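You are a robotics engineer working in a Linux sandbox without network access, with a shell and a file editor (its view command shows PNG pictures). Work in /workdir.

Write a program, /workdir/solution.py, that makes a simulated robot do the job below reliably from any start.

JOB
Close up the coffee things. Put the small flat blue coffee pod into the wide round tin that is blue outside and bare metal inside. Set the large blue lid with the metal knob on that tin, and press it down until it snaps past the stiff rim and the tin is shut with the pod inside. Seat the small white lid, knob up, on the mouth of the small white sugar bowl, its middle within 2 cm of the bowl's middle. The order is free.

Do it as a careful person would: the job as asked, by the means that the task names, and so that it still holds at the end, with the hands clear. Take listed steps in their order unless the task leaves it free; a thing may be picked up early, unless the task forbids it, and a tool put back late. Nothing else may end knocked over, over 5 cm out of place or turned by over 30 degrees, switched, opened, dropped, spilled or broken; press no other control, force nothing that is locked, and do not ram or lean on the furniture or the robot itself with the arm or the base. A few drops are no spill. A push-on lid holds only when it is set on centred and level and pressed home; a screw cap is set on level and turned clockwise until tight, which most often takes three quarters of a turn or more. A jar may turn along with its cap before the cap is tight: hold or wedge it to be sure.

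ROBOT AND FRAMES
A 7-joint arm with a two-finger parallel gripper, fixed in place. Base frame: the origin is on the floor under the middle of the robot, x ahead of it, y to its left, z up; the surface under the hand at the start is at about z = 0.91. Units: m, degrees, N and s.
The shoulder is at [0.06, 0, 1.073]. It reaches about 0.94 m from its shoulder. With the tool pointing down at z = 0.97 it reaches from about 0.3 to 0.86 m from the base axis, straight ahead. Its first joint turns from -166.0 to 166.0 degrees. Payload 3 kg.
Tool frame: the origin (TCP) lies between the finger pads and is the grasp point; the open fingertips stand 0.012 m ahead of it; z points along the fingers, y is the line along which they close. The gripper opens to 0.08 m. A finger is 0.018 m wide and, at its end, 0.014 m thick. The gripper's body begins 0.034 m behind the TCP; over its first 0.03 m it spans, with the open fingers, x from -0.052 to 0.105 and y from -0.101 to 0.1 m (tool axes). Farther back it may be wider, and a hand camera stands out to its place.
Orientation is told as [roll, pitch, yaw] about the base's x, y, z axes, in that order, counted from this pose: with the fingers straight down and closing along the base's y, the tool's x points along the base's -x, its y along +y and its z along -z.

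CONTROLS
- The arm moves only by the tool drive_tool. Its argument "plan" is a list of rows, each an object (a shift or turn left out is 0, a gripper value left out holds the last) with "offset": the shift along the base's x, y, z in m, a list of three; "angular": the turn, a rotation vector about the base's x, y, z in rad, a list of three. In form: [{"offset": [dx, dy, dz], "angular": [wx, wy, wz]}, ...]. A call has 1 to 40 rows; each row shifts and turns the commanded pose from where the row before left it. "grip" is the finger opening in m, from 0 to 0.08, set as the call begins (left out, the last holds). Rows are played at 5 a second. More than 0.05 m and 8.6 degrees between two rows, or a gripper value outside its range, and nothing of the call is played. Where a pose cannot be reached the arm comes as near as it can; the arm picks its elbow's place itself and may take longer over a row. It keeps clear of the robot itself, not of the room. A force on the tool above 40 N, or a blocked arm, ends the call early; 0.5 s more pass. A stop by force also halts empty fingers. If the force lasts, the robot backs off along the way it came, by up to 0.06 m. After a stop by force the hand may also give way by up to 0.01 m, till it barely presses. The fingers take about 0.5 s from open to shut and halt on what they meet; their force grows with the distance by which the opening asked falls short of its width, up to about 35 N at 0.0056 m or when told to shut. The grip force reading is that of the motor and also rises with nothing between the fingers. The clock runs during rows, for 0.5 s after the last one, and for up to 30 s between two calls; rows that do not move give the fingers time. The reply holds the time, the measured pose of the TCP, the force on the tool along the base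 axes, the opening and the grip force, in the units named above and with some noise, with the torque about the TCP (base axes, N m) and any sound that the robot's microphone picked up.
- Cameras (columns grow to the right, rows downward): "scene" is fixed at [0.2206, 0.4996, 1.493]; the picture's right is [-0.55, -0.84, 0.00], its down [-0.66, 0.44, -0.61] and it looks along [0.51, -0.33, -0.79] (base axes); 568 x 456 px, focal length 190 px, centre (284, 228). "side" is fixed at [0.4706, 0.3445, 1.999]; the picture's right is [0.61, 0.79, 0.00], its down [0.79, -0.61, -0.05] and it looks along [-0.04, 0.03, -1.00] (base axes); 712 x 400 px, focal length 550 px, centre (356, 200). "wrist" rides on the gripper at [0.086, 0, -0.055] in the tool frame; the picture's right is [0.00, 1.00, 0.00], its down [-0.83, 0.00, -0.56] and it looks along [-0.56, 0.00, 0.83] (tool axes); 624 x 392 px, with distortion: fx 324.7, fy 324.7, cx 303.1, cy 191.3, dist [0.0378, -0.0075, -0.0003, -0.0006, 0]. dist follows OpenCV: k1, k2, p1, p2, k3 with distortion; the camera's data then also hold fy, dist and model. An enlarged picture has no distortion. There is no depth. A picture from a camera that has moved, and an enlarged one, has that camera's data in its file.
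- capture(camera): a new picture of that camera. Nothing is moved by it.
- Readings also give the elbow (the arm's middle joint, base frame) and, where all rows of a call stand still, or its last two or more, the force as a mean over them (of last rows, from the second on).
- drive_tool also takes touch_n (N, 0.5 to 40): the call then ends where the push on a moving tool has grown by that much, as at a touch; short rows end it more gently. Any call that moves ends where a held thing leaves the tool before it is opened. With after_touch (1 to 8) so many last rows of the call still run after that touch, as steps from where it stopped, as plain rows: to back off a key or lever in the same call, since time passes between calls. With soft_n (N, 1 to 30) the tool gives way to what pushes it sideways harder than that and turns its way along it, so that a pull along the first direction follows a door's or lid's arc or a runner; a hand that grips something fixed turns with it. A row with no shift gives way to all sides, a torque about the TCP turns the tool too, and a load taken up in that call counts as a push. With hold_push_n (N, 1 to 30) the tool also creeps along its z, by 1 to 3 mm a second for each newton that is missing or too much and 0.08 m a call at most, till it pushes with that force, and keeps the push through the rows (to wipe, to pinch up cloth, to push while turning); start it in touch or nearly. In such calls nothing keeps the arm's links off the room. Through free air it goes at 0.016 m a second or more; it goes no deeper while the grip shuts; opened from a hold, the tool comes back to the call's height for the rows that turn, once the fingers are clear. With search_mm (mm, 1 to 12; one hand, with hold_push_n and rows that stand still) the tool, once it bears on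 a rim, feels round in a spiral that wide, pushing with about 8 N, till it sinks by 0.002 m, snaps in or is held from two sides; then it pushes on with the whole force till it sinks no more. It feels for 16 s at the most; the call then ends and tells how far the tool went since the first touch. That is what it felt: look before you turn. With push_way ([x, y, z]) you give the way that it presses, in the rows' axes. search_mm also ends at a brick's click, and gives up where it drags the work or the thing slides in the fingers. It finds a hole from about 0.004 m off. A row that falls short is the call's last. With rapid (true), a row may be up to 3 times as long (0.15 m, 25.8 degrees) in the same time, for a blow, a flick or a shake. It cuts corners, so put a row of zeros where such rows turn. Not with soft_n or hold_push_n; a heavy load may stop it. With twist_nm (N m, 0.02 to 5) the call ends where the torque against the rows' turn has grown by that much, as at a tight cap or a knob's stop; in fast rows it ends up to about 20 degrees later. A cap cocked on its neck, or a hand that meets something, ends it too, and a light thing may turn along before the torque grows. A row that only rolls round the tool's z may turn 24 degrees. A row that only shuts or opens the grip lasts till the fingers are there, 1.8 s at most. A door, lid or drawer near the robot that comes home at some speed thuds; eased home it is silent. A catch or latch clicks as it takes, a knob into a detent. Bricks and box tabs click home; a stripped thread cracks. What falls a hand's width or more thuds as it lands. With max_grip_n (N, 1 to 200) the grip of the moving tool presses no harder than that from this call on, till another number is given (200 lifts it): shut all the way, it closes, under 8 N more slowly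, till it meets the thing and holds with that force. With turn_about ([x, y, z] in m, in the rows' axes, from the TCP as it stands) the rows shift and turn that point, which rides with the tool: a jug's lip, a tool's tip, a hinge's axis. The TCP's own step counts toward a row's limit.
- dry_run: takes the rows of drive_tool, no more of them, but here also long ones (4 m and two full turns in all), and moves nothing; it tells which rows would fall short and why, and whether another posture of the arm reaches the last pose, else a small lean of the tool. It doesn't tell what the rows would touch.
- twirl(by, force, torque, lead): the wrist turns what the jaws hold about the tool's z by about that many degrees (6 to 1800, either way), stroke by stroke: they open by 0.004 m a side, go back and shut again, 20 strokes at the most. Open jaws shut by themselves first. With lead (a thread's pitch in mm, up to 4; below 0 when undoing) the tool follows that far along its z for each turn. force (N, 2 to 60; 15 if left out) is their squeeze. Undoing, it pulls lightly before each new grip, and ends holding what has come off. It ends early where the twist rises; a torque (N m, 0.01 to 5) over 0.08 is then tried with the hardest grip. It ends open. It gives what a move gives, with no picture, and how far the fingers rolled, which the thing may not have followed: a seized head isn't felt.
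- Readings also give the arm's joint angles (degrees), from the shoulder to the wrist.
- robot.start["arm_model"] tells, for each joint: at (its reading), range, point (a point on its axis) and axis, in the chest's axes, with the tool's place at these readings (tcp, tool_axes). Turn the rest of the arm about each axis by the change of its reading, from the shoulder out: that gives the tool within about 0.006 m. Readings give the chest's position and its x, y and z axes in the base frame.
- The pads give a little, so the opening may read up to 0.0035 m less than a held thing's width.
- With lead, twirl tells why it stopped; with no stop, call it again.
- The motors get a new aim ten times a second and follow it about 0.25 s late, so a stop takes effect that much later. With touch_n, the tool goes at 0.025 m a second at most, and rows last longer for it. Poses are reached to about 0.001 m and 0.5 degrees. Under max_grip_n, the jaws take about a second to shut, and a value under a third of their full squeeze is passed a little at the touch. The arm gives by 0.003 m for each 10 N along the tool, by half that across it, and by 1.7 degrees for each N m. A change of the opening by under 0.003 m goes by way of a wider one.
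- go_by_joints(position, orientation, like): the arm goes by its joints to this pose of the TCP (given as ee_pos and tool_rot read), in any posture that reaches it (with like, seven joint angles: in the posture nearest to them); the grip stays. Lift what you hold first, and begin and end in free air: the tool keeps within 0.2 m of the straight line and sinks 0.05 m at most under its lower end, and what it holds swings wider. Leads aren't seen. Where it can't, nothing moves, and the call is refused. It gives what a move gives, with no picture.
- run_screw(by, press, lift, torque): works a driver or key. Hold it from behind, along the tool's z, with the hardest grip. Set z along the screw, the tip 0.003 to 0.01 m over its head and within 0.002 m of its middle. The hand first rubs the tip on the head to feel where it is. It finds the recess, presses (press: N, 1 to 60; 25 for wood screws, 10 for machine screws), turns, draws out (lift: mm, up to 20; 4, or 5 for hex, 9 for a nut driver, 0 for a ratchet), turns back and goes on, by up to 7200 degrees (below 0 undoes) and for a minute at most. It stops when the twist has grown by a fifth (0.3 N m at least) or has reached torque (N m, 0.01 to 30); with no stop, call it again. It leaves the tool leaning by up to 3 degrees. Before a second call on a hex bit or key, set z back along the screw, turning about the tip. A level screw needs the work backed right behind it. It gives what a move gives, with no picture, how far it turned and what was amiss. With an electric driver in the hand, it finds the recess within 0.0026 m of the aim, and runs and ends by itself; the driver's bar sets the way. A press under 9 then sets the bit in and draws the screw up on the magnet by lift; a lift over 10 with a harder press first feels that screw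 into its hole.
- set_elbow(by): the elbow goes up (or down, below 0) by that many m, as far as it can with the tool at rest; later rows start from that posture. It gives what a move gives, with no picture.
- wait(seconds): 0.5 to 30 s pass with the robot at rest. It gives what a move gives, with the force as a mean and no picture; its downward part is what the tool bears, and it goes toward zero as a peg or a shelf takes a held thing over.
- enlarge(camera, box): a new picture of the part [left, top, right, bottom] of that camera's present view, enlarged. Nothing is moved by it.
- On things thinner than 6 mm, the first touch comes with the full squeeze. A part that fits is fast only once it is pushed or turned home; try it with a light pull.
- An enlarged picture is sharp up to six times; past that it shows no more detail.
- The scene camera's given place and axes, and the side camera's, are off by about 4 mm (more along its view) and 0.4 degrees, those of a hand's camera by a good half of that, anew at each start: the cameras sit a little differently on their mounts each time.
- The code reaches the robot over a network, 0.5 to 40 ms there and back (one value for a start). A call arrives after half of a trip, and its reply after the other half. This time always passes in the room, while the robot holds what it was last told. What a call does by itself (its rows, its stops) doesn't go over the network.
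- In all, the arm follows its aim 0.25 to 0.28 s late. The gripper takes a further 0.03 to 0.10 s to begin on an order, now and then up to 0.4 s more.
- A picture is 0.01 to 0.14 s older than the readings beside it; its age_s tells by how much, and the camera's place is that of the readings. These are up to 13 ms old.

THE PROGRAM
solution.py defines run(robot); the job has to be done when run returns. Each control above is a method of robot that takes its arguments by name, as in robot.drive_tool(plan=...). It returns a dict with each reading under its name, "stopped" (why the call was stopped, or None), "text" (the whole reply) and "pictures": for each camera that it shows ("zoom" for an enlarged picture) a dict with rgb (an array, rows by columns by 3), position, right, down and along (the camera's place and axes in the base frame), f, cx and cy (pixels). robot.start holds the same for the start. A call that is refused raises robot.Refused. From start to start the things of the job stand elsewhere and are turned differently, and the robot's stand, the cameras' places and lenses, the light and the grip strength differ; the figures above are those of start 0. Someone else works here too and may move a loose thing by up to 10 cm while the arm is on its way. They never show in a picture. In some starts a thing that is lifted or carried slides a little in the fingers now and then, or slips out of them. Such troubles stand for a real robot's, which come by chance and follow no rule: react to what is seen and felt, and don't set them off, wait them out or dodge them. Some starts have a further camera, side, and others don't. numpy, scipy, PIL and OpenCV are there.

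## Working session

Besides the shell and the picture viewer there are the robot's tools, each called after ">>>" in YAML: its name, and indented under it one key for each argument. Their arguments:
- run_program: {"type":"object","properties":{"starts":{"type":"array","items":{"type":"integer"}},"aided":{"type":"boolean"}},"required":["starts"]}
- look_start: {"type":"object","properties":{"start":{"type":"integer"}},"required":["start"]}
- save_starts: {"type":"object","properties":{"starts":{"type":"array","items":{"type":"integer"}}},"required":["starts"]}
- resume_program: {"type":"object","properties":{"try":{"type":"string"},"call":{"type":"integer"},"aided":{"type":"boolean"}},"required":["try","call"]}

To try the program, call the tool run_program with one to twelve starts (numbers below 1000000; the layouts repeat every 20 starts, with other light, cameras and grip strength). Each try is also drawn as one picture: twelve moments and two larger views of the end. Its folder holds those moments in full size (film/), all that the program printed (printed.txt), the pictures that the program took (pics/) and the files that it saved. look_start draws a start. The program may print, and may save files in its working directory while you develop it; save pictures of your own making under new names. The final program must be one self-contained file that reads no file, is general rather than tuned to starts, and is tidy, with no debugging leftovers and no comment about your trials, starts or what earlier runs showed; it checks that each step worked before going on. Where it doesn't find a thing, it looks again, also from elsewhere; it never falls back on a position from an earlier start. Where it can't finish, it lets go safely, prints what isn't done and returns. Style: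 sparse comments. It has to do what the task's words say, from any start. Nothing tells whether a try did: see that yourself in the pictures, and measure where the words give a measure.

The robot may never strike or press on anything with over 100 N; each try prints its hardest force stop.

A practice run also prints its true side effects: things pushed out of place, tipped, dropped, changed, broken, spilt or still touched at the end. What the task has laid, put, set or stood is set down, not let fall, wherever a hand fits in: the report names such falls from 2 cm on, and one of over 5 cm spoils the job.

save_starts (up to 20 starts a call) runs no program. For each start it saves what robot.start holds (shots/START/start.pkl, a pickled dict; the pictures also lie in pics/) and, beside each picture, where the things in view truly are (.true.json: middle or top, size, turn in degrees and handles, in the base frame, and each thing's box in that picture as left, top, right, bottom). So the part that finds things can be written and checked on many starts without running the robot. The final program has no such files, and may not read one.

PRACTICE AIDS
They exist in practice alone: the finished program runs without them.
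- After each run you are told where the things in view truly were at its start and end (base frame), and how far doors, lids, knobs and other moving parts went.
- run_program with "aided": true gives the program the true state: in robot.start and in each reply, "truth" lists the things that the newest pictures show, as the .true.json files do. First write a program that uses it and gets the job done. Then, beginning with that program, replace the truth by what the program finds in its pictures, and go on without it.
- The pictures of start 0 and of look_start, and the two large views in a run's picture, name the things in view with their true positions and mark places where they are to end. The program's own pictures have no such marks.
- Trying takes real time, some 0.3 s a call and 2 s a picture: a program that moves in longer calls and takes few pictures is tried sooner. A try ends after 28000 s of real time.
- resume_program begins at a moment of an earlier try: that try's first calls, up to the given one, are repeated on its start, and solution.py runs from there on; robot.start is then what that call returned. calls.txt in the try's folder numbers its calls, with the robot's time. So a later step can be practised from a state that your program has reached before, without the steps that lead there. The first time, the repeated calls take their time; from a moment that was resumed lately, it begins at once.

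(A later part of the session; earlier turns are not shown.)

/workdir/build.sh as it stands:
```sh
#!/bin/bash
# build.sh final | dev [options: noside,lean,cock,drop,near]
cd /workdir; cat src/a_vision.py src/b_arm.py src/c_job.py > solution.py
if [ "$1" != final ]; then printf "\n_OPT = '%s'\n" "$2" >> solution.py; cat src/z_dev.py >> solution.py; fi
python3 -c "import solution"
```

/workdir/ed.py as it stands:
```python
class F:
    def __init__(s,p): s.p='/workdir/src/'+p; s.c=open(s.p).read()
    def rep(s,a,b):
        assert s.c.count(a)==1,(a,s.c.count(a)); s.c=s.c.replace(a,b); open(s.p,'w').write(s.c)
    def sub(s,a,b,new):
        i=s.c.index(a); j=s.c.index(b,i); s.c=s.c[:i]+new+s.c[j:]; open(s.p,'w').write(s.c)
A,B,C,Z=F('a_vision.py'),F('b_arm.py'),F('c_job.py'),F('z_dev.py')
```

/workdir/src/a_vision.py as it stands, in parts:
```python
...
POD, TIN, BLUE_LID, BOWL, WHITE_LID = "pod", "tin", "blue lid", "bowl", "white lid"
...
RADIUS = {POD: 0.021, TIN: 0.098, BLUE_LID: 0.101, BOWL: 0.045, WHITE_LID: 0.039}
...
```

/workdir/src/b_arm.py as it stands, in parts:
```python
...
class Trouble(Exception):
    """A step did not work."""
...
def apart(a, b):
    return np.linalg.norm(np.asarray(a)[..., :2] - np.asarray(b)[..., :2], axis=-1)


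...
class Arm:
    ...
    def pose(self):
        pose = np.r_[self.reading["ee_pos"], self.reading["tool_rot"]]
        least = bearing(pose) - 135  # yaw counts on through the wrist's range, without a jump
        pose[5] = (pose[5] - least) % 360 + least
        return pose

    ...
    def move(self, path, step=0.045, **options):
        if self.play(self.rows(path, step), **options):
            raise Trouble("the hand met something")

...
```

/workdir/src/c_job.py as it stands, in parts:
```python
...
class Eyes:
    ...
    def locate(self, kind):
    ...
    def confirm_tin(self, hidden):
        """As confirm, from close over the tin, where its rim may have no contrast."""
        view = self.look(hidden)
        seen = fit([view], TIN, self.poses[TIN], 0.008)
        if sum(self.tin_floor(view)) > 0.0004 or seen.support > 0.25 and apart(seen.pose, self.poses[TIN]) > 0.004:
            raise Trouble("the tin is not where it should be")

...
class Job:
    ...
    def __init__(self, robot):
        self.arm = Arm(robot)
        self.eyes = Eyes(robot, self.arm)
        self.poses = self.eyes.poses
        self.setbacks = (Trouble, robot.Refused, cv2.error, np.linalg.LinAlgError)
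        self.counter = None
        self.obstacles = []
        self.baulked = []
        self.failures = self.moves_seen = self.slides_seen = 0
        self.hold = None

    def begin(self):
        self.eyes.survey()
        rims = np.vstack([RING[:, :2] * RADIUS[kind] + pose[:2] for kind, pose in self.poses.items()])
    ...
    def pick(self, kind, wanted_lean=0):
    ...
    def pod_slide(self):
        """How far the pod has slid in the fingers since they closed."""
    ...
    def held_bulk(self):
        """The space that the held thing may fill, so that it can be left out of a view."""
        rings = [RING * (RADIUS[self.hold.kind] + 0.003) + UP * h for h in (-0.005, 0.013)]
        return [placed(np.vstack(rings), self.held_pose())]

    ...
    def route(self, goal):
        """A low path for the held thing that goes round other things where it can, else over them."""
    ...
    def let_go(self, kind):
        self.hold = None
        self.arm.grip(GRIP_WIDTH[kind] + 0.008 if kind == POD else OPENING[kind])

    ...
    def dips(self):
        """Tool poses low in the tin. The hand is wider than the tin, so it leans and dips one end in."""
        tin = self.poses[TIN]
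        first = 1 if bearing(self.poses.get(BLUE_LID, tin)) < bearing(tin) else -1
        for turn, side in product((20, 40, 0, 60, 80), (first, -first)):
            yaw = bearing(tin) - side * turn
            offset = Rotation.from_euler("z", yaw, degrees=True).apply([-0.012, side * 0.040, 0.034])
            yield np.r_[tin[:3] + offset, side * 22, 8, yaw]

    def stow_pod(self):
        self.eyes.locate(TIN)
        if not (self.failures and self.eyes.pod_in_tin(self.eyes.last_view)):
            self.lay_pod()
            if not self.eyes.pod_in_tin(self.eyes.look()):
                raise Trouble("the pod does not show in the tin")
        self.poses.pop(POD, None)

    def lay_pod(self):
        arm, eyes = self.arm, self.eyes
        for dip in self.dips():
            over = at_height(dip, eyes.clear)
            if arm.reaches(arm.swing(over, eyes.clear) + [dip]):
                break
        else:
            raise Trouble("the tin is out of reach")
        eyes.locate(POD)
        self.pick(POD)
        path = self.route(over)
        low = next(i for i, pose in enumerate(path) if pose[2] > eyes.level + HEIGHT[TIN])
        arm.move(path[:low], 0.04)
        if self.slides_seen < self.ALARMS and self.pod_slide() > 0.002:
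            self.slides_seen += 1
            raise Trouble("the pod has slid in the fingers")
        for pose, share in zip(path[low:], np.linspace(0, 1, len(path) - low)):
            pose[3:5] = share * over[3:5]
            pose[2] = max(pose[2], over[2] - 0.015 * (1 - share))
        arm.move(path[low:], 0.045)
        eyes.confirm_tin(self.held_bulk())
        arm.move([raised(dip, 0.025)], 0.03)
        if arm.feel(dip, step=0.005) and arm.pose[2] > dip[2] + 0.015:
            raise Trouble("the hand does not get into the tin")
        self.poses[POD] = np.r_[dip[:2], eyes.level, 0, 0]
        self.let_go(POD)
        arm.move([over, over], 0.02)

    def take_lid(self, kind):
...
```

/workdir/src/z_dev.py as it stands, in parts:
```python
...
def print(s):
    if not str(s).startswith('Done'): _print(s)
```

```bash
cd /workdir && cp -r src src_v1 && python3 - <<'E'
from ed import *
C.sub('''        path = self.route(over)
        low = next(''','''        eyes.confirm_tin(self.held_bulk())''','''        tin = self.poses[TIN]
        way = (arm.pose[:2] - tin[:2]) * min((RADIUS[TIN] + 0.065) / apart(arm.pose, tin), 1)
        arm.move(self.route(np.r_[tin[:2] + way, arm.pose[2:5], over[5]]), 0.04)
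        if self.slides_seen < self.ALARMS and self.pod_slide() > 0.002:
            self.slides_seen += 1
            raise Trouble("the pod has slid in the fingers")
        arm.move([np.r_[arm.pose[:2], over[2:]], over])
''')
C.rep('''        self.let_go(POD)
        arm.move([over, over], 0.02)''','''        self.let_go(POD)
        self.pod_set_down = True
        arm.move([over, over], 0.02)''')
C.rep('''        eyes.locate(POD)
        self.pick(POD)
''','''        eyes.locate(POD)
        self.pod_set_down = False
        self.pick(POD)
''')
C.rep('''                raise Trouble("the pod does not show in the tin")
''','''                raise Trouble("the pod does not show in the tin")
        if not self.pod_set_down:
            print("NOT done: setting the pod down; it fell into the tin, where the fingers cannot grip it")
''')
C.rep('''        self.hold = None

    def begin''','''        self.hold = None
        self.pod_set_down = False

    def begin''')
E
sed -n '/def stow_pod/,/def take_lid/p' src/c_job.py; ./build.sh dev
```

```text
    def stow_pod(self):
        self.eyes.locate(TIN)
        if not (self.failures and self.eyes.pod_in_tin(self.eyes.last_view)):
            self.lay_pod()
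            if not self.eyes.pod_in_tin(self.eyes.look()):
                raise Trouble("the pod does not show in the tin")
        if not self.pod_set_down:
            print("NOT done: setting the pod down; it fell into the tin, where the fingers cannot grip it")
        self.poses.pop(POD, None)

    def lay_pod(self):
        arm, eyes = self.arm, self.eyes
        for dip in self.dips():
            over = at_height(dip, eyes.clear)
            if arm.reaches(arm.swing(over, eyes.clear) + [dip]):
                break
        else:
            raise Trouble("the tin is out of reach")
        eyes.locate(POD)
        self.pod_set_down = False
        self.pick(POD)
        tin = self.poses[TIN]
        way = (arm.pose[:2] - tin[:2]) * min((RADIUS[TIN] + 0.065) / apart(arm.pose, tin), 1)
        arm.move(self.route(np.r_[tin[:2] + way, arm.pose[2:5], over[5]]), 0.04)
        if self.slides_seen < self.ALARMS and self.pod_slide() > 0.002:
            self.slides_seen += 1
            raise Trouble("the pod has slid in the fingers")
        arm.move([np.r_[arm.pose[:2], over[2:]], over])
        eyes.confirm_tin(self.held_bulk())
        arm.move([raised(dip, 0.025)], 0.03)
        if arm.feel(dip, step=0.005) and arm.pose[2] > dip[2] + 0.015:
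            raise Trouble("the hand does not get into the tin")
        self.poses[POD] = np.r_[dip[:2], eyes.level, 0, 0]
        self.let_go(POD)
        self.pod_set_down = True
        arm.move([over, over], 0.02)

    def take_lid(self, kind):
```

```bash
cd /workdir && python3 - <<'E'
from ed import *
C.sub('''        self.pod_set_down = False
        self.pick(POD)''','''        if self.slides_seen <''','''        self.pick(POD)
        self.pod_set_down = False
        beside = min(self.route(over), key=lambda pose: abs(apart(pose, self.poses[TIN]) - RADIUS[TIN] - 0.065))
        arm.move(self.route(np.r_[beside[:2], arm.pose[2:5], over[5]]), 0.04)
''')
E
./build.sh dev
```

```text
(no output)
```

>>> run_program:
  starts: [2000,2001,2002,2003,2004,2005,2006,2007,2008,2009]
  aided: true

```text
start 2000: the program ran to its end; ended at 132 s after 129 calls; force stops 0; side effects: none; picture: runs/033_start2000/film.png
truly, at the start (base frame, m): decaf pod middle [0.338, 0.314, 0.915], turned 38.0 degrees; biscuit tin middle [0.416, 0.594, 0.952], turned 74.0 degrees; sugar bowl lid middle [0.479, 0.3, 0.928], turned -130.0 degrees; sugar bowl middle [0.378, 0.2, 0.942], turned 160.0 degrees
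truly, at the end (base frame, m): decaf pod middle [0.378, 0.622, 0.919], turned 108.0 degrees; biscuit tin middle [0.416, 0.594, 0.952], turned 74.0 degrees; sugar bowl lid middle [0.379, 0.2, 0.986], turned -134.0 degrees; sugar bowl middle [0.378, 0.2, 0.942], turned 160.0 degrees; lid middle [0.416, 0.594, 0.997], turned -112.0 degrees; sponge middle [0.778, 0.226, 0.926]
truly, parts that move: tap lever turns from 0 (shut) to 40 (open) degrees: -0 at the start, -0 to -0 on the way, -0 at the end; tap spout turns from 0 (shut) to 60 (open) degrees: 0 at the start, 0 to 0 on the way, 0 at the end

start 2001: the program ran to its end; ended at 126 s after 129 calls; force stops 0; side effects: none; picture: runs/033_start2001/film.png
truly, at the start (base frame, m): decaf pod middle [0.255, 0.347, 0.915], turned 109.0 degrees; biscuit tin middle [0.461, 0.535, 0.952], turned -149.0 degrees; sugar bowl lid middle [0.452, 0.094, 0.928], turned 31.0 degrees; sugar bowl middle [0.375, 0.228, 0.942], turned 13.0 degrees; lid middle [0.588, 0.277, 0.927], turned -135.0 degrees
truly, at the end (base frame, m): decaf pod middle [0.426, 0.567, 0.919], turned 54.0 degrees; biscuit tin middle [0.462, 0.535, 0.952], turned -149.0 degrees; sugar bowl lid middle [0.375, 0.228, 0.986], turned 50.0 degrees; sugar bowl middle [0.375, 0.228, 0.942], turned 13.0 degrees; lid middle [0.462, 0.535, 0.998], turned -111.0 degrees; sponge middle [0.813, 0.191, 0.926]
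truly, parts that move: tap lever turns from 0 (shut) to 40 (open) degrees: -0 at the start, -0 to -0 on the way, -0 at the end

start 2002: the program ran to its end; ended at 129 s after 135 calls; force stops 0; side effects: none; picture: runs/033_start2002/film.png
truly, at the start (base frame, m): decaf pod middle [0.278, 0.269, 0.915], turned 10.0 degrees; biscuit tin middle [0.329, 0.608, 0.952], turned -42.0 degrees; sugar bowl lid middle [0.488, 0.165, 0.928], turned 107.0 degrees; sugar bowl middle [0.308, 0.373, 0.942], turned -141.0 degrees; lid middle [0.573, 0.333, 0.927], turned -135.0 degrees
truly, at the end (base frame, m): decaf pod middle [0.289, 0.63, 0.919], turned -24.0 degrees; biscuit tin middle [0.329, 0.608, 0.952], turned -42.0 degrees; sugar bowl lid middle [0.307, 0.372, 0.986], turned 138.0 degrees; sugar bowl middle [0.308, 0.373, 0.942], turned -141.0 degrees; lid middle [0.329, 0.608, 0.999], turned -105.0 degrees
truly, parts that move: tap spout turns from 0 (shut) to 60 (open) degrees: 0 at the start, 0 to 0 on the way, 0 at the end; sink unit cupboard door turns from 0 (shut) to 94 (open) degrees: 0 at the start, 0 to 0 on the way, 0 at the end; tap lever turns from 0 (shut) to 40 (open) degrees: -0 at the start, -0 to -0 on the way, -0 at the end

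start 2003: the program ran to its end; ended at 130 s after 132 calls; force stops 0; side effects: none; picture: runs/033_start2003/film.png
truly, at the start (base frame, m): decaf pod middle [0.375, 0.706, 0.915], turned 136.0 degrees; biscuit tin middle [0.45, 0.561, 0.952], turned -130.0 degrees; sugar bowl lid middle [0.467, 0.148, 0.928], turned 98.0 degrees; sugar bowl middle [0.506, 0.332, 0.942], turned 162.0 degrees; lid middle [0.689, 0.449, 0.927], turned -135.0 degrees
truly, at the end (base frame, m): decaf pod middle [0.416, 0.591, 0.919], turned -165.0 degrees; biscuit tin middle [0.451, 0.561, 0.952], turned -130.0 degrees; sugar bowl lid middle [0.506, 0.332, 0.986], turned 110.0 degrees; sugar bowl middle [0.506, 0.332, 0.942], turned 162.0 degrees; lid middle [0.451, 0.561, 0.997], turned -117.0 degrees; sponge middle [0.778, 0.226, 0.926]
truly, parts that move: spray bottle trigger turns from 0 (shut) to 20 (open) degrees: -0 at the start, -0 to -0 on the way, -0 at the end; tap lever turns from 0 (shut) to 40 (open) degrees: -0 at the start, -0 to -0 on the way, -0 at the end; tap spout turns from 0 (shut) to 60 (open) degrees: 0 at the start, 0 to 0 on the way, 0 at the end

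start 2004: the program ran to its end; ended at 135 s after 140 calls; force stops 0; side effects: none; picture: runs/033_start2004/film.png
truly, at the start (base frame, m): decaf pod middle [0.192, 0.328, 0.915], turned 46.0 degrees; biscuit tin middle [0.332, 0.577, 0.952], turned 131.0 degrees; sugar bowl lid middle [0.514, 0.162, 0.928], turned -65.0 degrees; sugar bowl middle [0.356, 0.331, 0.942], turned -18.0 degrees
truly, at the end (base frame, m): decaf pod middle [0.292, 0.605, 0.919], turned 32.0 degrees; biscuit tin middle [0.332, 0.58, 0.952], turned 131.0 degrees; sugar bowl lid middle [0.356, 0.331, 0.986], turned -40.0 degrees; sugar bowl middle [0.356, 0.331, 0.942], turned -18.0 degrees; lid middle [0.332, 0.58, 0.998], turned -104.0 degrees
truly, parts that move: tap spout turns from 0 (shut) to 60 (open) degrees: 0 at the start, 0 to 0 on the way, 0 at the end; tap lever turns from 0 (shut) to 40 (open) degrees: -0 at the start, -0 to -0 on the way, -0 at the end

start 2005: the program ran to its end; ended at 124 s after 131 calls; force stops 0; side effects: none; picture: runs/033_start2005/film.png
truly, at the start (base frame, m): decaf pod middle [0.493, 0.274, 0.915], turned -127.0 degrees; biscuit tin middle [0.76, 0.195, 0.952], turned 86.0 degrees; sugar bowl lid middle [0.586, -0.125, 0.928], turned 1.0 degrees; sugar bowl middle [0.558, 0.158, 0.942], turned 118.0 degrees
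truly, at the end (base frame, m): decaf pod middle [0.751, 0.243, 0.919], turned -113.0 degrees; biscuit tin middle [0.761, 0.194, 0.952], turned 86.0 degrees; sugar bowl lid middle [0.558, 0.158, 0.986], turned 29.0 degrees; sugar bowl middle [0.558, 0.158, 0.942], turned 118.0 degrees; lid middle [0.761, 0.194, 0.997], turned -163.0 degrees
truly, parts that move: tap lever turns from 0 (shut) to 40 (open) degrees: -0 at the start, -0 to -0 on the way, -0 at the end; tap spout turns from 0 (shut) to 60 (open) degrees: 0 at the start, 0 to 0 on the way, 0 at the end

start 2006: the program ran to its end; ended at 130 s after 132 calls; force stops 0; side effects: none; picture: runs/033_start2006/film.png
truly, at the start (base frame, m): decaf pod middle [0.215, 0.392, 0.915], turned -26.0 degrees; biscuit tin middle [0.414, 0.644, 0.952], turned -32.0 degrees; sugar bowl lid middle [0.467, 0.185, 0.928], turned -34.0 degrees; sugar bowl middle [0.339, 0.286, 0.942], turned -43.0 degrees
truly, at the end (base frame, m): decaf pod middle [0.375, 0.672, 0.919], turned -81.0 degrees; biscuit tin middle [0.414, 0.644, 0.952], turned -33.0 degrees; sugar bowl lid middle [0.34, 0.286, 0.986], turned -16.0 degrees; sugar bowl middle [0.339, 0.286, 0.942], turned -43.0 degrees; lid middle [0.414, 0.644, 0.998], turned -114.0 degrees
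truly, parts that move: tap spout turns from 0 (shut) to 60 (open) degrees: 0 at the start, 0 to 0 on the way, 0 at the end; spray bottle trigger turns from 0 (shut) to 20 (open) degrees: -0 at the start, -0 to -0 on the way, -0 at the end; tap lever turns from 0 (shut) to 40 (open) degrees: -0 at the start, -0 to -0 on the way, -0 at the end

start 2007: the program ran to its end; ended at 133 s after 134 calls; force stops 0; side effects: none; picture: runs/033_start2007/film.png
truly, at the start (base frame, m): decaf pod middle [0.19, 0.421, 0.915], turned 109.0 degrees; biscuit tin middle [0.344, 0.551, 0.952], turned 47.0 degrees; sugar bowl lid middle [0.561, 0.144, 0.928], turned 153.0 degrees; sugar bowl middle [0.326, 0.299, 0.942], turned 64.0 degrees
truly, at the end (base frame, m): decaf pod middle [0.306, 0.577, 0.919], turned 64.0 degrees; biscuit tin middle [0.344, 0.55, 0.952], turned 47.0 degrees; sugar bowl lid middle [0.326, 0.298, 0.986], turned -179.0 degrees; sugar bowl middle [0.326, 0.299, 0.942], turned 64.0 degrees; lid middle [0.344, 0.55, 0.998], turned -107.0 degrees
truly, parts that move: tap lever turns from 0 (shut) to 40 (open) degrees: -0 at the start, -0 to -0 on the way, -0 at the end; tap spout turns from 0 (shut) to 60 (open) degrees: 0 at the start, 0 to 0 on the way, 0 at the end
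Setback: the hand met something on its way to the pod

start 2008: the program ran to its end; ended at 129 s after 130 calls; force stops 0; side effects: none; picture: runs/033_start2008/film.png
truly, at the start (base frame, m): decaf pod middle [0.246, 0.392, 0.915], turned 134.0 degrees; biscuit tin middle [0.358, 0.602, 0.952], turned -71.0 degrees; sugar bowl lid middle [0.436, 0.198, 0.928], turned 37.0 degrees; sugar bowl middle [0.282, 0.288, 0.942], turned -1.0 degrees; lid middle [0.557, 0.317, 0.927], turned -135.0 degrees
truly, at the end (base frame, m): decaf pod middle [0.317, 0.628, 0.919], turned -156.0 degrees; biscuit tin middle [0.358, 0.603, 0.952], turned -71.0 degrees; sugar bowl lid middle [0.283, 0.287, 0.986], turned 58.0 degrees; sugar bowl middle [0.282, 0.288, 0.942], turned -1.0 degrees; lid middle [0.358, 0.603, 0.997], turned -106.0 degrees
truly, parts that move: tap lever turns from 0 (shut) to 40 (open) degrees: -0 at the start, -0 to -0 on the way, -0 at the end; tap spout turns from 0 (shut) to 60 (open) degrees: 0 at the start, 0 to 0 on the way, 0 at the end

start 2009: the program ran to its end; ended at 132 s after 135 calls; force stops 0; side effects: none; picture: runs/033_start2009/film.png
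truly, at the start (base frame, m): decaf pod middle [0.286, 0.33, 0.915], turned 134.0 degrees; biscuit tin middle [0.336, 0.524, 0.952], turned -119.0 degrees; sugar bowl lid middle [0.389, 0.151, 0.928], turned 4.0 degrees; sugar bowl middle [0.141, 0.381, 0.942], turned -126.0 degrees
truly, at the end (base frame, m): decaf pod middle [0.297, 0.55, 0.919], turned 61.0 degrees; biscuit tin middle [0.335, 0.523, 0.952], turned -119.0 degrees; sugar bowl lid middle [0.14, 0.381, 0.986], turned 53.0 degrees; sugar bowl middle [0.141, 0.381, 0.942], turned -126.0 degrees; lid middle [0.335, 0.523, 0.998], turned -110.0 degrees
truly, parts that move: spray bottle trigger turns from 0 (shut) to 20 (open) degrees: -0 at the start, -0 to -0 on the way, -0 at the end; tap lever turns from 0 (shut) to 40 (open) degrees: -0 at the start, -0 to -0 on the way, -0 at the end; tap spout turns from 0 (shut) to 60 (open) degrees: 0 at the start, 0 to 0 on the way, 0 at the end
```

```bash
cd /workdir && grep -n -B7 -A12 "TROUBLE the hand met" runs/033_start2007/log.txt | cut -c1-230 | head -30; for d in runs/033_start*; do grep "pod_slide" $d/log.txt | tr '\n' ' '; done; echo; grep -A7 -B3 pod_slide runs/033_start2001/log.txt | cut -c1-200
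```

```text
28-  33 drive n7 {'grip': 0.08} t36.3 [0.2003,0.4386,1.0652] [-0.2,15.1,65.3] F0.4 g0.08 J[55,-6,16,124,3,77,5] 
29-  34 capture 
30-* t36.3 locate['pod'] -> [0.1904,0.4201,0.9093,0.0,0.0] err[0.4,-0.9,-0.7] tilt 0.0/0
31-  36 drive n5 {'grip': 0.062} t38.0 [0.1906,0.4202,0.9934] [0.2,-0.2,65.6] F0.5 g0.0619 J[59,-13,14,145,4,47,4] 
32-  37 capture 
33-* t38.0 confirm['pod'] -> None 
34-  38 drive n14 {'touch_n': 5} t41.5 [0.1911,0.4215,0.9321] [-0.1,0.2,65.6] F0.8 g0.0619 J[58,-5,15,148,2,38,6] {'stopped in row 14': "the force on the tool changed by as much as was asked; the commanded pose now lies on the row
35:* t41.5 pick['pod'] TROUBLE the hand met something on its way to the pod
36:* t41.5 stow_pod[] TROUBLE the hand met something on its way to the pod
37-  39 drive n4  t42.9 [0.192,0.4202,1.045] [0.0,0.0,65.7] F-0.5 g0.0619 J[58,-17,14,141,5,56,3] 
38-* t42.9 recover[] -> None 
39-  41 drive n7 {'grip': 0.08} t44.9 [0.346,0.5552,1.1989] [-0.2,15.1,58.0] F-0.3 g0.08 J[55,27,12,61,-4,108,7] 
40-  42 capture 
41-* t44.9 locate['tin'] -> [0.3443,0.5512,0.9093,0.0,0.0] err[0.3,0.2,-0.2] tilt 0.0/0
42-* t44.9 tin_floor[] -> . [0. 0.]
43-  45 drive n7 {'grip': 0.08} t47.0 [0.1998,0.441,1.0651] [-0.1,14.9,65.3] F-0.1 g0.08 J[55,-6,16,123,3,77,5] 
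44-  46 capture 
45-  48 drive n3 {'grip': 0.08} t48.2 [0.2551,0.4364,1.0665] [0.3,15.3,60.0] F-0.3 g0.08 J[51,-3,14,120,2,78,4] 
46-  49 capture 
47-* t48.2 locate['pod'] -> [0.2429,0.4154,0.9093,0.0,0.0] err[-0.1,-0.6,-0.7] tilt 0.0/0
48-  51 drive n9 {'grip': 0.062} t50.7 [0.2428,0.4162,0.992] [0.0,-0.2,79.6] F0.4 g0.0619 J[56,-10,10,142,2,47,-15] 
* t54.5 pod_slide[] -> 0.0 true -0.0008 * t51.4 pod_slide[] -> 0.0 true -0.0004 * t51.7 pod_slide[] -> 0.0004 true -0.0000 * t56.7 pod_slide[] -> 0.0 true -0.0012 * t48.6 pod_slide[] -> 0.0 true -0.0007 * t47.9 pod_slide[] -> 0.0 true 0.0006 * t54.7 pod_slide[] -> 0.0 true -0.0003 * t61.3 pod_slide[] -> 0.0 true -0.0004 * t53.0 pod_slide[] -> 0.0 true 0.0004 * t53.9 pod_slide[] -> 0.0 true -0.0020 
* t48.7 pick['pod'] -> None 
  51 drive n11  t51.4 [0.3283,0.4375,0.9675] [0.1,0.1,29.5] F-0.1 g0.0405 J[64,2,-6,133,0,45,29] 
  52 capture 
* t51.4 pod_slide[] -> 0.0 true -0.0004
  53 drive n8  t53.8 [0.4334,0.5666,1.043] [21.7,8.0,28.9] F-0.1 g0.0405 J[62,24,-13,91,31,67,10] 
  54 capture 
* t53.8 tin_floor[] -> . [0. 0.]
* t53.8 confirm_tin[] -> None 
  55 drive n3  t55.0 [0.4322,0.5633,0.97] [22.1,7.8,29.0] F0.0 g0.0405 J[61,28,-11,96,34,59,5] 
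  56 drive n6 {'touch_n': 3.0} t56.8 [0.4297,0.5641,0.9447] [21.7,8.2,29.4] F0.2 g0.0405 J[60,30,-10,97,34,58,4] 
  57 drive n3 {'grip': 0.049} t58.1 [0.4298,0.5638,0.9454] [21.7,8.2,29.5] F-0.3 g0.0487 J[60,30,-10,97,34,58,4] 
```

```bash
cd /workdir && cat >> src/z_dev.py <<'E'
_mml=cv2.minMaxLoc
def _m2(a):
    o=_mml(a); _L.append(f'* likeness {o[1]:.2f} {o[3]} {a.shape}'); return o
cv2.minMaxLoc=_m2
E
./build.sh dev
```

```text
(no output)
```

>>> run_program:
  starts: [2010,2011,2012,2013,2014,2015,2016,2017,2018,2019,31419,777001]
  aided: true

```text
start 2010: the program ran to its end; ended at 133 s after 140 calls; force stops 0; side effects: none; picture: runs/034_start2010/film.png
truly, at the start (base frame, m): decaf pod middle [0.207, 0.496, 0.915], turned 47.0 degrees; biscuit tin middle [0.439, 0.595, 0.952], turned -130.0 degrees; sugar bowl lid middle [0.373, 0.12, 0.928], turned 138.0 degrees; sugar bowl middle [0.245, 0.245, 0.942], turned -46.0 degrees
truly, at the end (base frame, m): decaf pod middle [0.401, 0.628, 0.919], turned 12.0 degrees; biscuit tin middle [0.439, 0.594, 0.952], turned -130.0 degrees; sugar bowl lid middle [0.244, 0.245, 0.986], turned 165.0 degrees; sugar bowl middle [0.245, 0.245, 0.942], turned -46.0 degrees; lid middle [0.439, 0.595, 0.997], turned -117.0 degrees
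truly, parts that move: tap spout turns from 0 (shut) to 60 (open) degrees: 0 at the start, 0 to 0 on the way, 0 at the end; tap lever turns from 0 (shut) to 40 (open) degrees: -0 at the start, -0 to -0 on the way, -0 at the end

start 2011: the program ran to its end; ended at 156 s after 166 calls; force stops 0; side effects: none; picture: runs/034_start2011/film.png
truly, at the start (base frame, m): decaf pod middle [0.171, 0.471, 0.915], turned -9.0 degrees; biscuit tin middle [0.437, 0.578, 0.952], turned -160.0 degrees; sugar bowl lid middle [0.43, 0.171, 0.928], turned 158.0 degrees; sugar bowl middle [0.31, 0.377, 0.942], turned -152.0 degrees; lid middle [0.603, 0.363, 0.927], turned -135.0 degrees
truly, at the end (base frame, m): decaf pod middle [0.403, 0.609, 0.919], turned 5.0 degrees; biscuit tin middle [0.438, 0.579, 0.952], turned -160.0 degrees; sugar bowl lid middle [0.311, 0.378, 0.986], turned -174.0 degrees; sugar bowl middle [0.31, 0.377, 0.942], turned -152.0 degrees; lid middle [0.438, 0.579, 0.997], turned -113.0 degrees
truly, parts that move: tap lever turns from 0 (shut) to 40 (open) degrees: -0 at the start, -0 to -0 on the way, -0 at the end
Setback: it slipped out of the fingers

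start 2012: the program ran to its end; ended at 142 s after 143 calls; force stops 0; side effects: none; picture: runs/034_start2012/film.png
truly, at the start (base frame, m): decaf pod middle [0.425, 0.392, 0.915], turned -17.0 degrees; biscuit tin middle [0.424, 0.674, 0.952], turned 31.0 degrees; sugar bowl lid middle [0.44, 0.202, 0.928], turned -117.0 degrees; sugar bowl middle [0.304, 0.304, 0.942], turned 4.0 degrees
truly, at the end (base frame, m): decaf pod middle [0.383, 0.701, 0.919], turned -63.0 degrees; biscuit tin middle [0.424, 0.675, 0.952], turned 31.0 degrees; sugar bowl lid middle [0.303, 0.304, 0.986], turned -110.0 degrees; sugar bowl middle [0.304, 0.304, 0.942], turned 4.0 degrees; lid middle [0.424, 0.675, 0.997], turned -110.0 degrees
truly, parts that move: tap spout turns from 0 (shut) to 60 (open) degrees: 0 at the start, 0 to 0 on the way, 0 at the end; spray bottle trigger turns from 0 (shut) to 20 (open) degrees: -0 at the start, -0 to -0 on the way, -0 at the end; tap lever turns from 0 (shut) to 40 (open) degrees: -0 at the start, -0 to -0 on the way, -0 at the end
Setback: the white lid is not where it should be

start 2013: the program ran to its end; ended at 197 s after 207 calls; force stops 0; side effects: none; picture: runs/034_start2013/film.png
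truly, at the start (base frame, m): decaf pod middle [0.247, 0.346, 0.915], turned 161.0 degrees; biscuit tin middle [0.426, 0.612, 0.952], turned -43.0 degrees; sugar bowl lid middle [0.394, 0.322, 0.928], turned 17.0 degrees; sugar bowl middle [0.172, 0.431, 0.942], turned -103.0 degrees
truly, at the end (base frame, m): decaf pod middle [0.386, 0.643, 0.919], turned 95.0 degrees; biscuit tin middle [0.425, 0.611, 0.952], turned -43.0 degrees; sugar bowl lid middle [0.173, 0.432, 0.986], turned 46.0 degrees; sugar bowl middle [0.172, 0.431, 0.942], turned -103.0 degrees; lid middle [0.425, 0.611, 0.999], turned -102.0 degrees; tap spout middle [0.182, 0.91, 1.182], turned to 0.0 degrees (shut 0.0, open 60.0)
truly, parts that move: tap spout turns from 0 (shut) to 60 (open) degrees: 0 at the start, 0 to 0 on the way, 0 at the end; tap lever turns from 0 (shut) to 40 (open) degrees: -0 at the start, -0 to -0 on the way, -0 at the end; spray bottle trigger turns from 0 (shut) to 20 (open) degrees: -0 at the start, -0 to -0 on the way, -0 at the end
Setback: the pod is not where it should be
Setback: the pod lay badly and is put down for a better grip
Setback: it slipped out of the fingers

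start 2014: the program ran to its end; ended at 126 s after 131 calls; force stops 0; side effects: none; picture: runs/034_start2014/film.png
truly, at the start (base frame, m): decaf pod middle [0.204, 0.538, 0.915], turned 174.0 degrees; biscuit tin middle [0.412, 0.623, 0.952], turned -175.0 degrees; sugar bowl lid middle [0.453, 0.122, 0.928], turned -165.0 degrees; sugar bowl middle [0.324, 0.294, 0.942], turned -18.0 degrees
truly, at the end (base frame, m): decaf pod middle [0.375, 0.651, 0.919], turned 139.0 degrees; biscuit tin middle [0.412, 0.623, 0.952], turned -175.0 degrees; sugar bowl lid middle [0.324, 0.294, 0.986], turned -138.0 degrees; sugar bowl middle [0.324, 0.294, 0.942], turned -18.0 degrees; lid middle [0.412, 0.623, 0.997], turned -110.0 degrees
truly, parts that move: tap spout turns from 0 (shut) to 60 (open) degrees: 0 at the start, 0 to 0 on the way, 0 at the end; tap lever turns from 0 (shut) to 40 (open) degrees: -0 at the start, -0 to -0 on the way, -0 at the end

start 2015: the program ran to its end; ended at 131 s after 130 calls; force stops 0; side effects: none; picture: runs/034_start2015/film.png
truly, at the start (base frame, m): decaf pod middle [0.368, 0.145, 0.915], turned -25.0 degrees; biscuit tin middle [0.816, 0.153, 0.952], turned 121.0 degrees; sugar bowl lid middle [0.452, -0.02, 0.928], turned 142.0 degrees; sugar bowl middle [0.576, -0.067, 0.942], turned -99.0 degrees
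truly, at the end (base frame, m): decaf pod middle [0.811, 0.2, 0.919], turned -57.0 degrees; biscuit tin middle [0.816, 0.153, 0.952], turned 121.0 degrees; sugar bowl lid middle [0.576, -0.067, 0.986], turned 137.0 degrees; sugar bowl middle [0.576, -0.067, 0.942], turned -99.0 degrees; lid middle [0.816, 0.153, 0.997], turned -158.0 degrees; sponge middle [0.66, -0.39, 0.926]; spray bottle middle [1.06, -0.15, 1.161], turned -90.0 degrees
truly, parts that move: spray bottle trigger turns from 0 (shut) to 20 (open) degrees: -0 at the start, -0 to -0 on the way, -0 at the end; tap spout turns from 0 (shut) to 60 (open) degrees: 0 at the start, 0 to 0 on the way, 0 at the end; tap lever turns from 0 (shut) to 40 (open) degrees: -0 at the start, -0 to -0 on the way, -0 at the end

start 2016: the program ran to its end; ended at 189 s after 208 calls; force stops 0; side effects: none; picture: runs/034_start2016/film.png
truly, at the start (base frame, m): decaf pod middle [0.348, 0.427, 0.915], turned 42.0 degrees; biscuit tin middle [0.452, 0.642, 0.952], turned 152.0 degrees; sugar bowl lid middle [0.462, 0.209, 0.928], turned 61.0 degrees; sugar bowl middle [0.329, 0.312, 0.942], turned -28.0 degrees
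truly, at the end (base frame, m): decaf pod middle [0.413, 0.673, 0.919], turned 35.0 degrees; biscuit tin middle [0.451, 0.642, 0.952], turned 151.0 degrees; sugar bowl lid middle [0.329, 0.311, 0.986], turned 78.0 degrees; sugar bowl middle [0.329, 0.312, 0.942], turned -28.0 degrees; lid middle [0.451, 0.642, 0.997], turned -109.0 degrees
truly, parts that move: tap spout turns from 0 (shut) to 60 (open) degrees: 0 at the start, 0 to 0 on the way, 0 at the end; tap lever turns from 0 (shut) to 40 (open) degrees: -0 at the start, -0 to -0 on the way, -0 at the end
Setback: it slipped out of the fingers
Freeing the hand: stopped in row 3: the held thing left the tool; the commanded pose is now the measured one
Setback: it slipped out of the fingers

start 2017: the program ran to its end; ended at 155 s after 166 calls; force stops 0; side effects: none; picture: runs/034_start2017/film.png
truly, at the start (base frame, m): decaf pod middle [0.118, 0.459, 0.915], turned -71.0 degrees; biscuit tin middle [0.419, 0.652, 0.952], turned 69.0 degrees; sugar bowl lid middle [0.353, 0.224, 0.928], turned -148.0 degrees; sugar bowl middle [0.301, 0.383, 0.942], turned 44.0 degrees; lid middle [0.66, 0.419, 0.927], turned -135.0 degrees
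truly, at the end (base frame, m): decaf pod middle [0.38, 0.682, 0.919], turned -28.0 degrees; biscuit tin middle [0.418, 0.653, 0.952], turned 69.0 degrees; sugar bowl lid middle [0.301, 0.384, 0.986], turned -126.0 degrees; sugar bowl middle [0.301, 0.383, 0.942], turned 45.0 degrees; lid middle [0.418, 0.653, 0.997], turned -110.0 degrees
truly, parts that move: tap spout turns from 0 (shut) to 60 (open) degrees: 0 at the start, 0 to 0 on the way, 0 at the end; spray bottle trigger turns from 0 (shut) to 20 (open) degrees: -0 at the start, -0 to -0 on the way, -0 at the end; tap lever turns from 0 (shut) to 40 (open) degrees: -0 at the start, -0 to -0 on the way, -0 at the end
Setback: the pod is not where it should be

start 2018: the program ran to its end; ended at 138 s after 140 calls; force stops 0; side effects: none; picture: runs/034_start2018/film.png
truly, at the start (base frame, m): decaf pod middle [0.231, 0.531, 0.915], turned -50.0 degrees; biscuit tin middle [0.392, 0.621, 0.952], turned -160.0 degrees; sugar bowl lid middle [0.477, 0.271, 0.928], turned -43.0 degrees; sugar bowl middle [0.386, 0.168, 0.942], turned 158.0 degrees
truly, at the end (base frame, m): decaf pod middle [0.353, 0.65, 0.919], turned -70.0 degrees; biscuit tin middle [0.392, 0.622, 0.952], turned -160.0 degrees; sugar bowl lid middle [0.386, 0.168, 0.986], turned -50.0 degrees; sugar bowl middle [0.386, 0.168, 0.942], turned 158.0 degrees; sponge middle [0.778, 0.226, 0.926]
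truly, parts that move: tap spout turns from 0 (shut) to 60 (open) degrees: 0 at the start, 0 to 0 on the way, 0 at the end; tap lever turns from 0 (shut) to 40 (open) degrees: -0 at the start, -0 to -0 on the way, -0 at the end

start 2019: the program ran to its end; ended at 137 s after 138 calls; force stops 0; side effects: none; picture: runs/034_start2019/film.png
truly, at the start (base frame, m): decaf pod middle [0.119, 0.536, 0.915], turned -168.0 degrees; biscuit tin middle [0.324, 0.624, 0.952], turned 17.0 degrees; sugar bowl lid middle [0.472, 0.293, 0.928], turned -53.0 degrees; sugar bowl middle [0.18, 0.444, 0.942], turned -72.0 degrees; lid middle [0.549, 0.484, 0.927], turned -135.0 degrees
truly, at the end (base frame, m): decaf pod middle [0.286, 0.648, 0.919], turned -116.0 degrees; biscuit tin middle [0.324, 0.624, 0.952], turned 17.0 degrees; sugar bowl lid middle [0.179, 0.444, 0.986], turned -14.0 degrees; sugar bowl middle [0.18, 0.444, 0.942], turned -72.0 degrees; lid middle [0.324, 0.624, 0.998], turned -114.0 degrees
truly, parts that move: spray bottle trigger turns from 0 (shut) to 20 (open) degrees: -0 at the start, -0 to -0 on the way, -0 at the end; tap lever turns from 0 (shut) to 40 (open) degrees: -0 at the start, -0 to -0 on the way, -0 at the end; tap spout turns from 0 (shut) to 60 (open) degrees: 0 at the start, 0 to 0 on the way, 0 at the end

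start 31419: the program ran to its end; ended at 180 s after 187 calls; force stops 0; side effects: none; picture: runs/034_start31419/film.png
truly, at the start (base frame, m): decaf pod middle [0.119, 0.536, 0.915], turned -168.0 degrees; biscuit tin middle [0.324, 0.624, 0.952], turned 17.0 degrees; sugar bowl lid middle [0.472, 0.293, 0.928], turned -53.0 degrees; sugar bowl middle [0.18, 0.444, 0.942], turned -72.0 degrees
truly, at the end (base frame, m): decaf pod middle [0.282, 0.648, 0.919], turned 73.0 degrees; biscuit tin middle [0.324, 0.625, 0.952], turned 17.0 degrees; sugar bowl lid middle [0.18, 0.445, 0.986], turned -7.0 degrees; sugar bowl middle [0.18, 0.444, 0.942], turned -72.0 degrees; lid middle [0.324, 0.625, 0.997], turned -116.0 degrees
truly, parts that move: tap lever turns from 0 (shut) to 40 (open) degrees: -0 at the start, -0 to -0 on the way, -0 at the end; tap spout turns from 0 (shut) to 60 (open) degrees: 0 at the start, 0 to 0 on the way, 0 at the end
Setback: the pod lay badly and is put down for a better grip
Setback: it slipped out of the fingers

start 777001: the program ran to its end; ended at 146 s after 151 calls; force stops 0; side effects: none; picture: runs/034_start777001/film.png
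truly, at the start (base frame, m): decaf pod middle [0.255, 0.347, 0.915], turned 109.0 degrees; biscuit tin middle [0.461, 0.535, 0.952], turned -149.0 degrees; sugar bowl lid middle [0.452, 0.094, 0.928], turned 31.0 degrees; sugar bowl middle [0.375, 0.228, 0.942], turned 13.0 degrees; lid middle [0.588, 0.277, 0.927], turned -135.0 degrees
truly, at the end (base frame, m): decaf pod middle [0.424, 0.568, 0.919], turned 54.0 degrees; biscuit tin middle [0.46, 0.535, 0.952], turned -149.0 degrees; sugar bowl lid middle [0.374, 0.228, 0.986], turned 46.0 degrees; sugar bowl middle [0.375, 0.228, 0.942], turned 13.0 degrees; lid middle [0.46, 0.535, 0.997], turned -111.0 degrees; sponge middle [0.813, 0.191, 0.926]
truly, parts that move: tap lever turns from 0 (shut) to 40 (open) degrees: -0 at the start, -0 to -0 on the way, -0 at the end
Setback: it slipped out of the fingers
```

```bash
cd /workdir && grep -h likeness runs/034_start*/log.txt | tr '\n' ' '; echo; for s in 2011 2013 2016 31419 777001; do echo == $s; grep -E "TROUBLE it slipped|left the tool" runs/034_start$s/log.txt | cut -c1-170; done; grep -A14 -m1 "pick\['pod'\]" runs/034_start2016/log.txt | cut -c1-200
```

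```text
* likeness 0.92 (6, 42) (47, 13) * likeness 0.86 (6, 41) (46, 13) * likeness 0.93 (6, 41) (46, 13) * likeness 0.72 (7, 39) (45, 13) * likeness 0.95 (6, 39) (44, 13) * likeness 0.82 (6, 40) (45, 13) * likeness 0.94 (6, 42) (47, 13) * likeness 0.68 (6, 39) (44, 13) * likeness 0.79 (6, 40) (45, 13) * likeness 0.91 (6, 40) (45, 13) * likeness 0.80 (6, 41) (46, 13) * likeness 0.95 (6, 38) (43, 13) 
== 2011
  50 drive n11  t50.4 [0.2453,0.5124,0.9585] [0.0,-0.1,51.8] F0.4 g0.0003 J[46,8,24,127,-5,46,22] {'stopped in row 10': 'the held thing left the tool; the commanded pose 
* t50.4 stow_pod[] TROUBLE it slipped out of the fingers
== 2013
  129 drive n19  t126.3 [0.5511,0.3946,1.0146] [0.2,-0.4,34.5] F3.0 g0.0001 J[77,22,-43,104,18,60,-7] {'stopped in row 9': 'the held thing left the tool; the commanded po
* t126.3 shut_tin[] TROUBLE it slipped out of the fingers
== 2016
* t73.8 pick['blue lid'] TROUBLE it slipped out of the fingers
* t73.8 shut_tin[] TROUBLE it slipped out of the fingers
  77 drive n3  t74.8 [0.661,0.3491,0.9884] [0.1,-0.1,28.0] F1.4 g0.0 J[37,30,-8,88,5,62,0] {'stopped in row 3': 'the held thing left the tool; the commanded pose is now t
  104 drive n19  t96.5 [0.6417,0.3564,0.9639] [0.6,-0.2,28.9] F-0.6 g0.0 J[38,29,-7,94,5,57,0] {'stopped in row 4': 'the held thing left the tool; the commanded pose is n
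* t96.5 shut_tin[] TROUBLE it slipped out of the fingers
== 31419
  144 drive n18  t143.5 [0.3477,0.3565,0.9612] [-0.2,-0.1,46.9] F0.0 g0.0001 J[45,-6,6,143,1,42,4] {'stopped in row 9': 'the held thing left the tool; the commanded pose 
* t143.5 cover_bowl[] TROUBLE it slipped out of the fingers
== 777001
  110 drive n11  t105.9 [0.4021,0.1759,1.0305] [-0.3,-0.1,-6.1] F0.7 g0.0 J[51,-28,-23,151,-13,56,44] {'stopped in row 9': 'the held thing left the tool; the commanded po
* t105.9 cover_bowl[] TROUBLE it slipped out of the fingers
* t48.0 pick['pod'] -> None 
  49 drive n4  t49.4 [0.3685,0.492,0.9672] [0.2,-0.5,34.9] F-0.3 g0.0406 J[55,12,3,119,-1,48,24] 
  50 capture 
* likeness 0.94 (6, 42) (47, 13)
* t49.4 pod_slide[] -> 0.0 true 0.0003
  51 drive n9  t51.9 [0.4203,0.6679,1.0444] [21.9,8.4,35.0] F-0.5 g0.0406 J[52,42,7,62,19,76,19] 
  52 capture 
* t51.9 tin_floor[] -> . [0. 0.]
* t51.9 confirm_tin[] -> None 
  53 drive n3  t53.3 [0.4209,0.67,0.9681] [22.0,7.9,34.5] F-1.2 g0.0406 J[52,45,8,69,20,66,16] 
  54 drive n5 {'touch_n': 3.0} t54.8 [0.4217,0.6689,0.9451] [22.0,8.0,35.1] F0.4 g0.0406 J[51,46,8,70,20,64,15] 
  55 drive n3 {'grip': 0.049} t56.3 [0.4217,0.6687,0.9449] [22.0,8.0,35.1] F-0.16 g0.0498 J[51,46,8,70,20,64,15] 
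* t56.3 let_go['pod'] -> None [([0.415,0.673,0.919],0),([0.452,0.642,0.952],0)]
  56 drive n7  t58.3 [0.4221,0.6692,1.046] [22.0,8.0,34.5] F-0.9 g0.0498 J[51,42,8,62,18,75,20] 
  57 capture 
```

```bash
cd /workdir && ./build.sh final && cp solution.py final_v2.py && awk 'length>120' solution.py | wc -l; python3 -m pyflakes solution.py 2>&1 | head; grep -n "#" solution.py | cut -c1-140; grep -nE "truth|open\(|pickle" solution.py; wc -l solution.py
```

```text
0
python3.13: No module named pyflakes
16:# The circles that bound each round thing in a picture: (radius, height over its foot).
27:# The ways in which a fit may change a pose, each row as long as a likely change.
280:        least = bearing(pose) - 135  # yaw counts on through the wrist's range, without a jump
379:SEAT = {BLUE_LID: 0.070, WHITE_LID: 0.058}  # a lid's foot over the counter, once in place
380:SUNK = {BLUE_LID: 0.008, WHITE_LID: 0.0035}  # the least by which it is then under the rim
381:PLATE = {BLUE_LID: 0.0186, WHITE_LID: 0.0157}  # its height beside the knob
385:# The underside of the gripper's body and of its camera, in the tool frame.
629:    ALARMS = 4  # restarts allowed for each kind of warning sign
919:        del self.poses[TIN]  # the lid now stands for both
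972 solution.py
```

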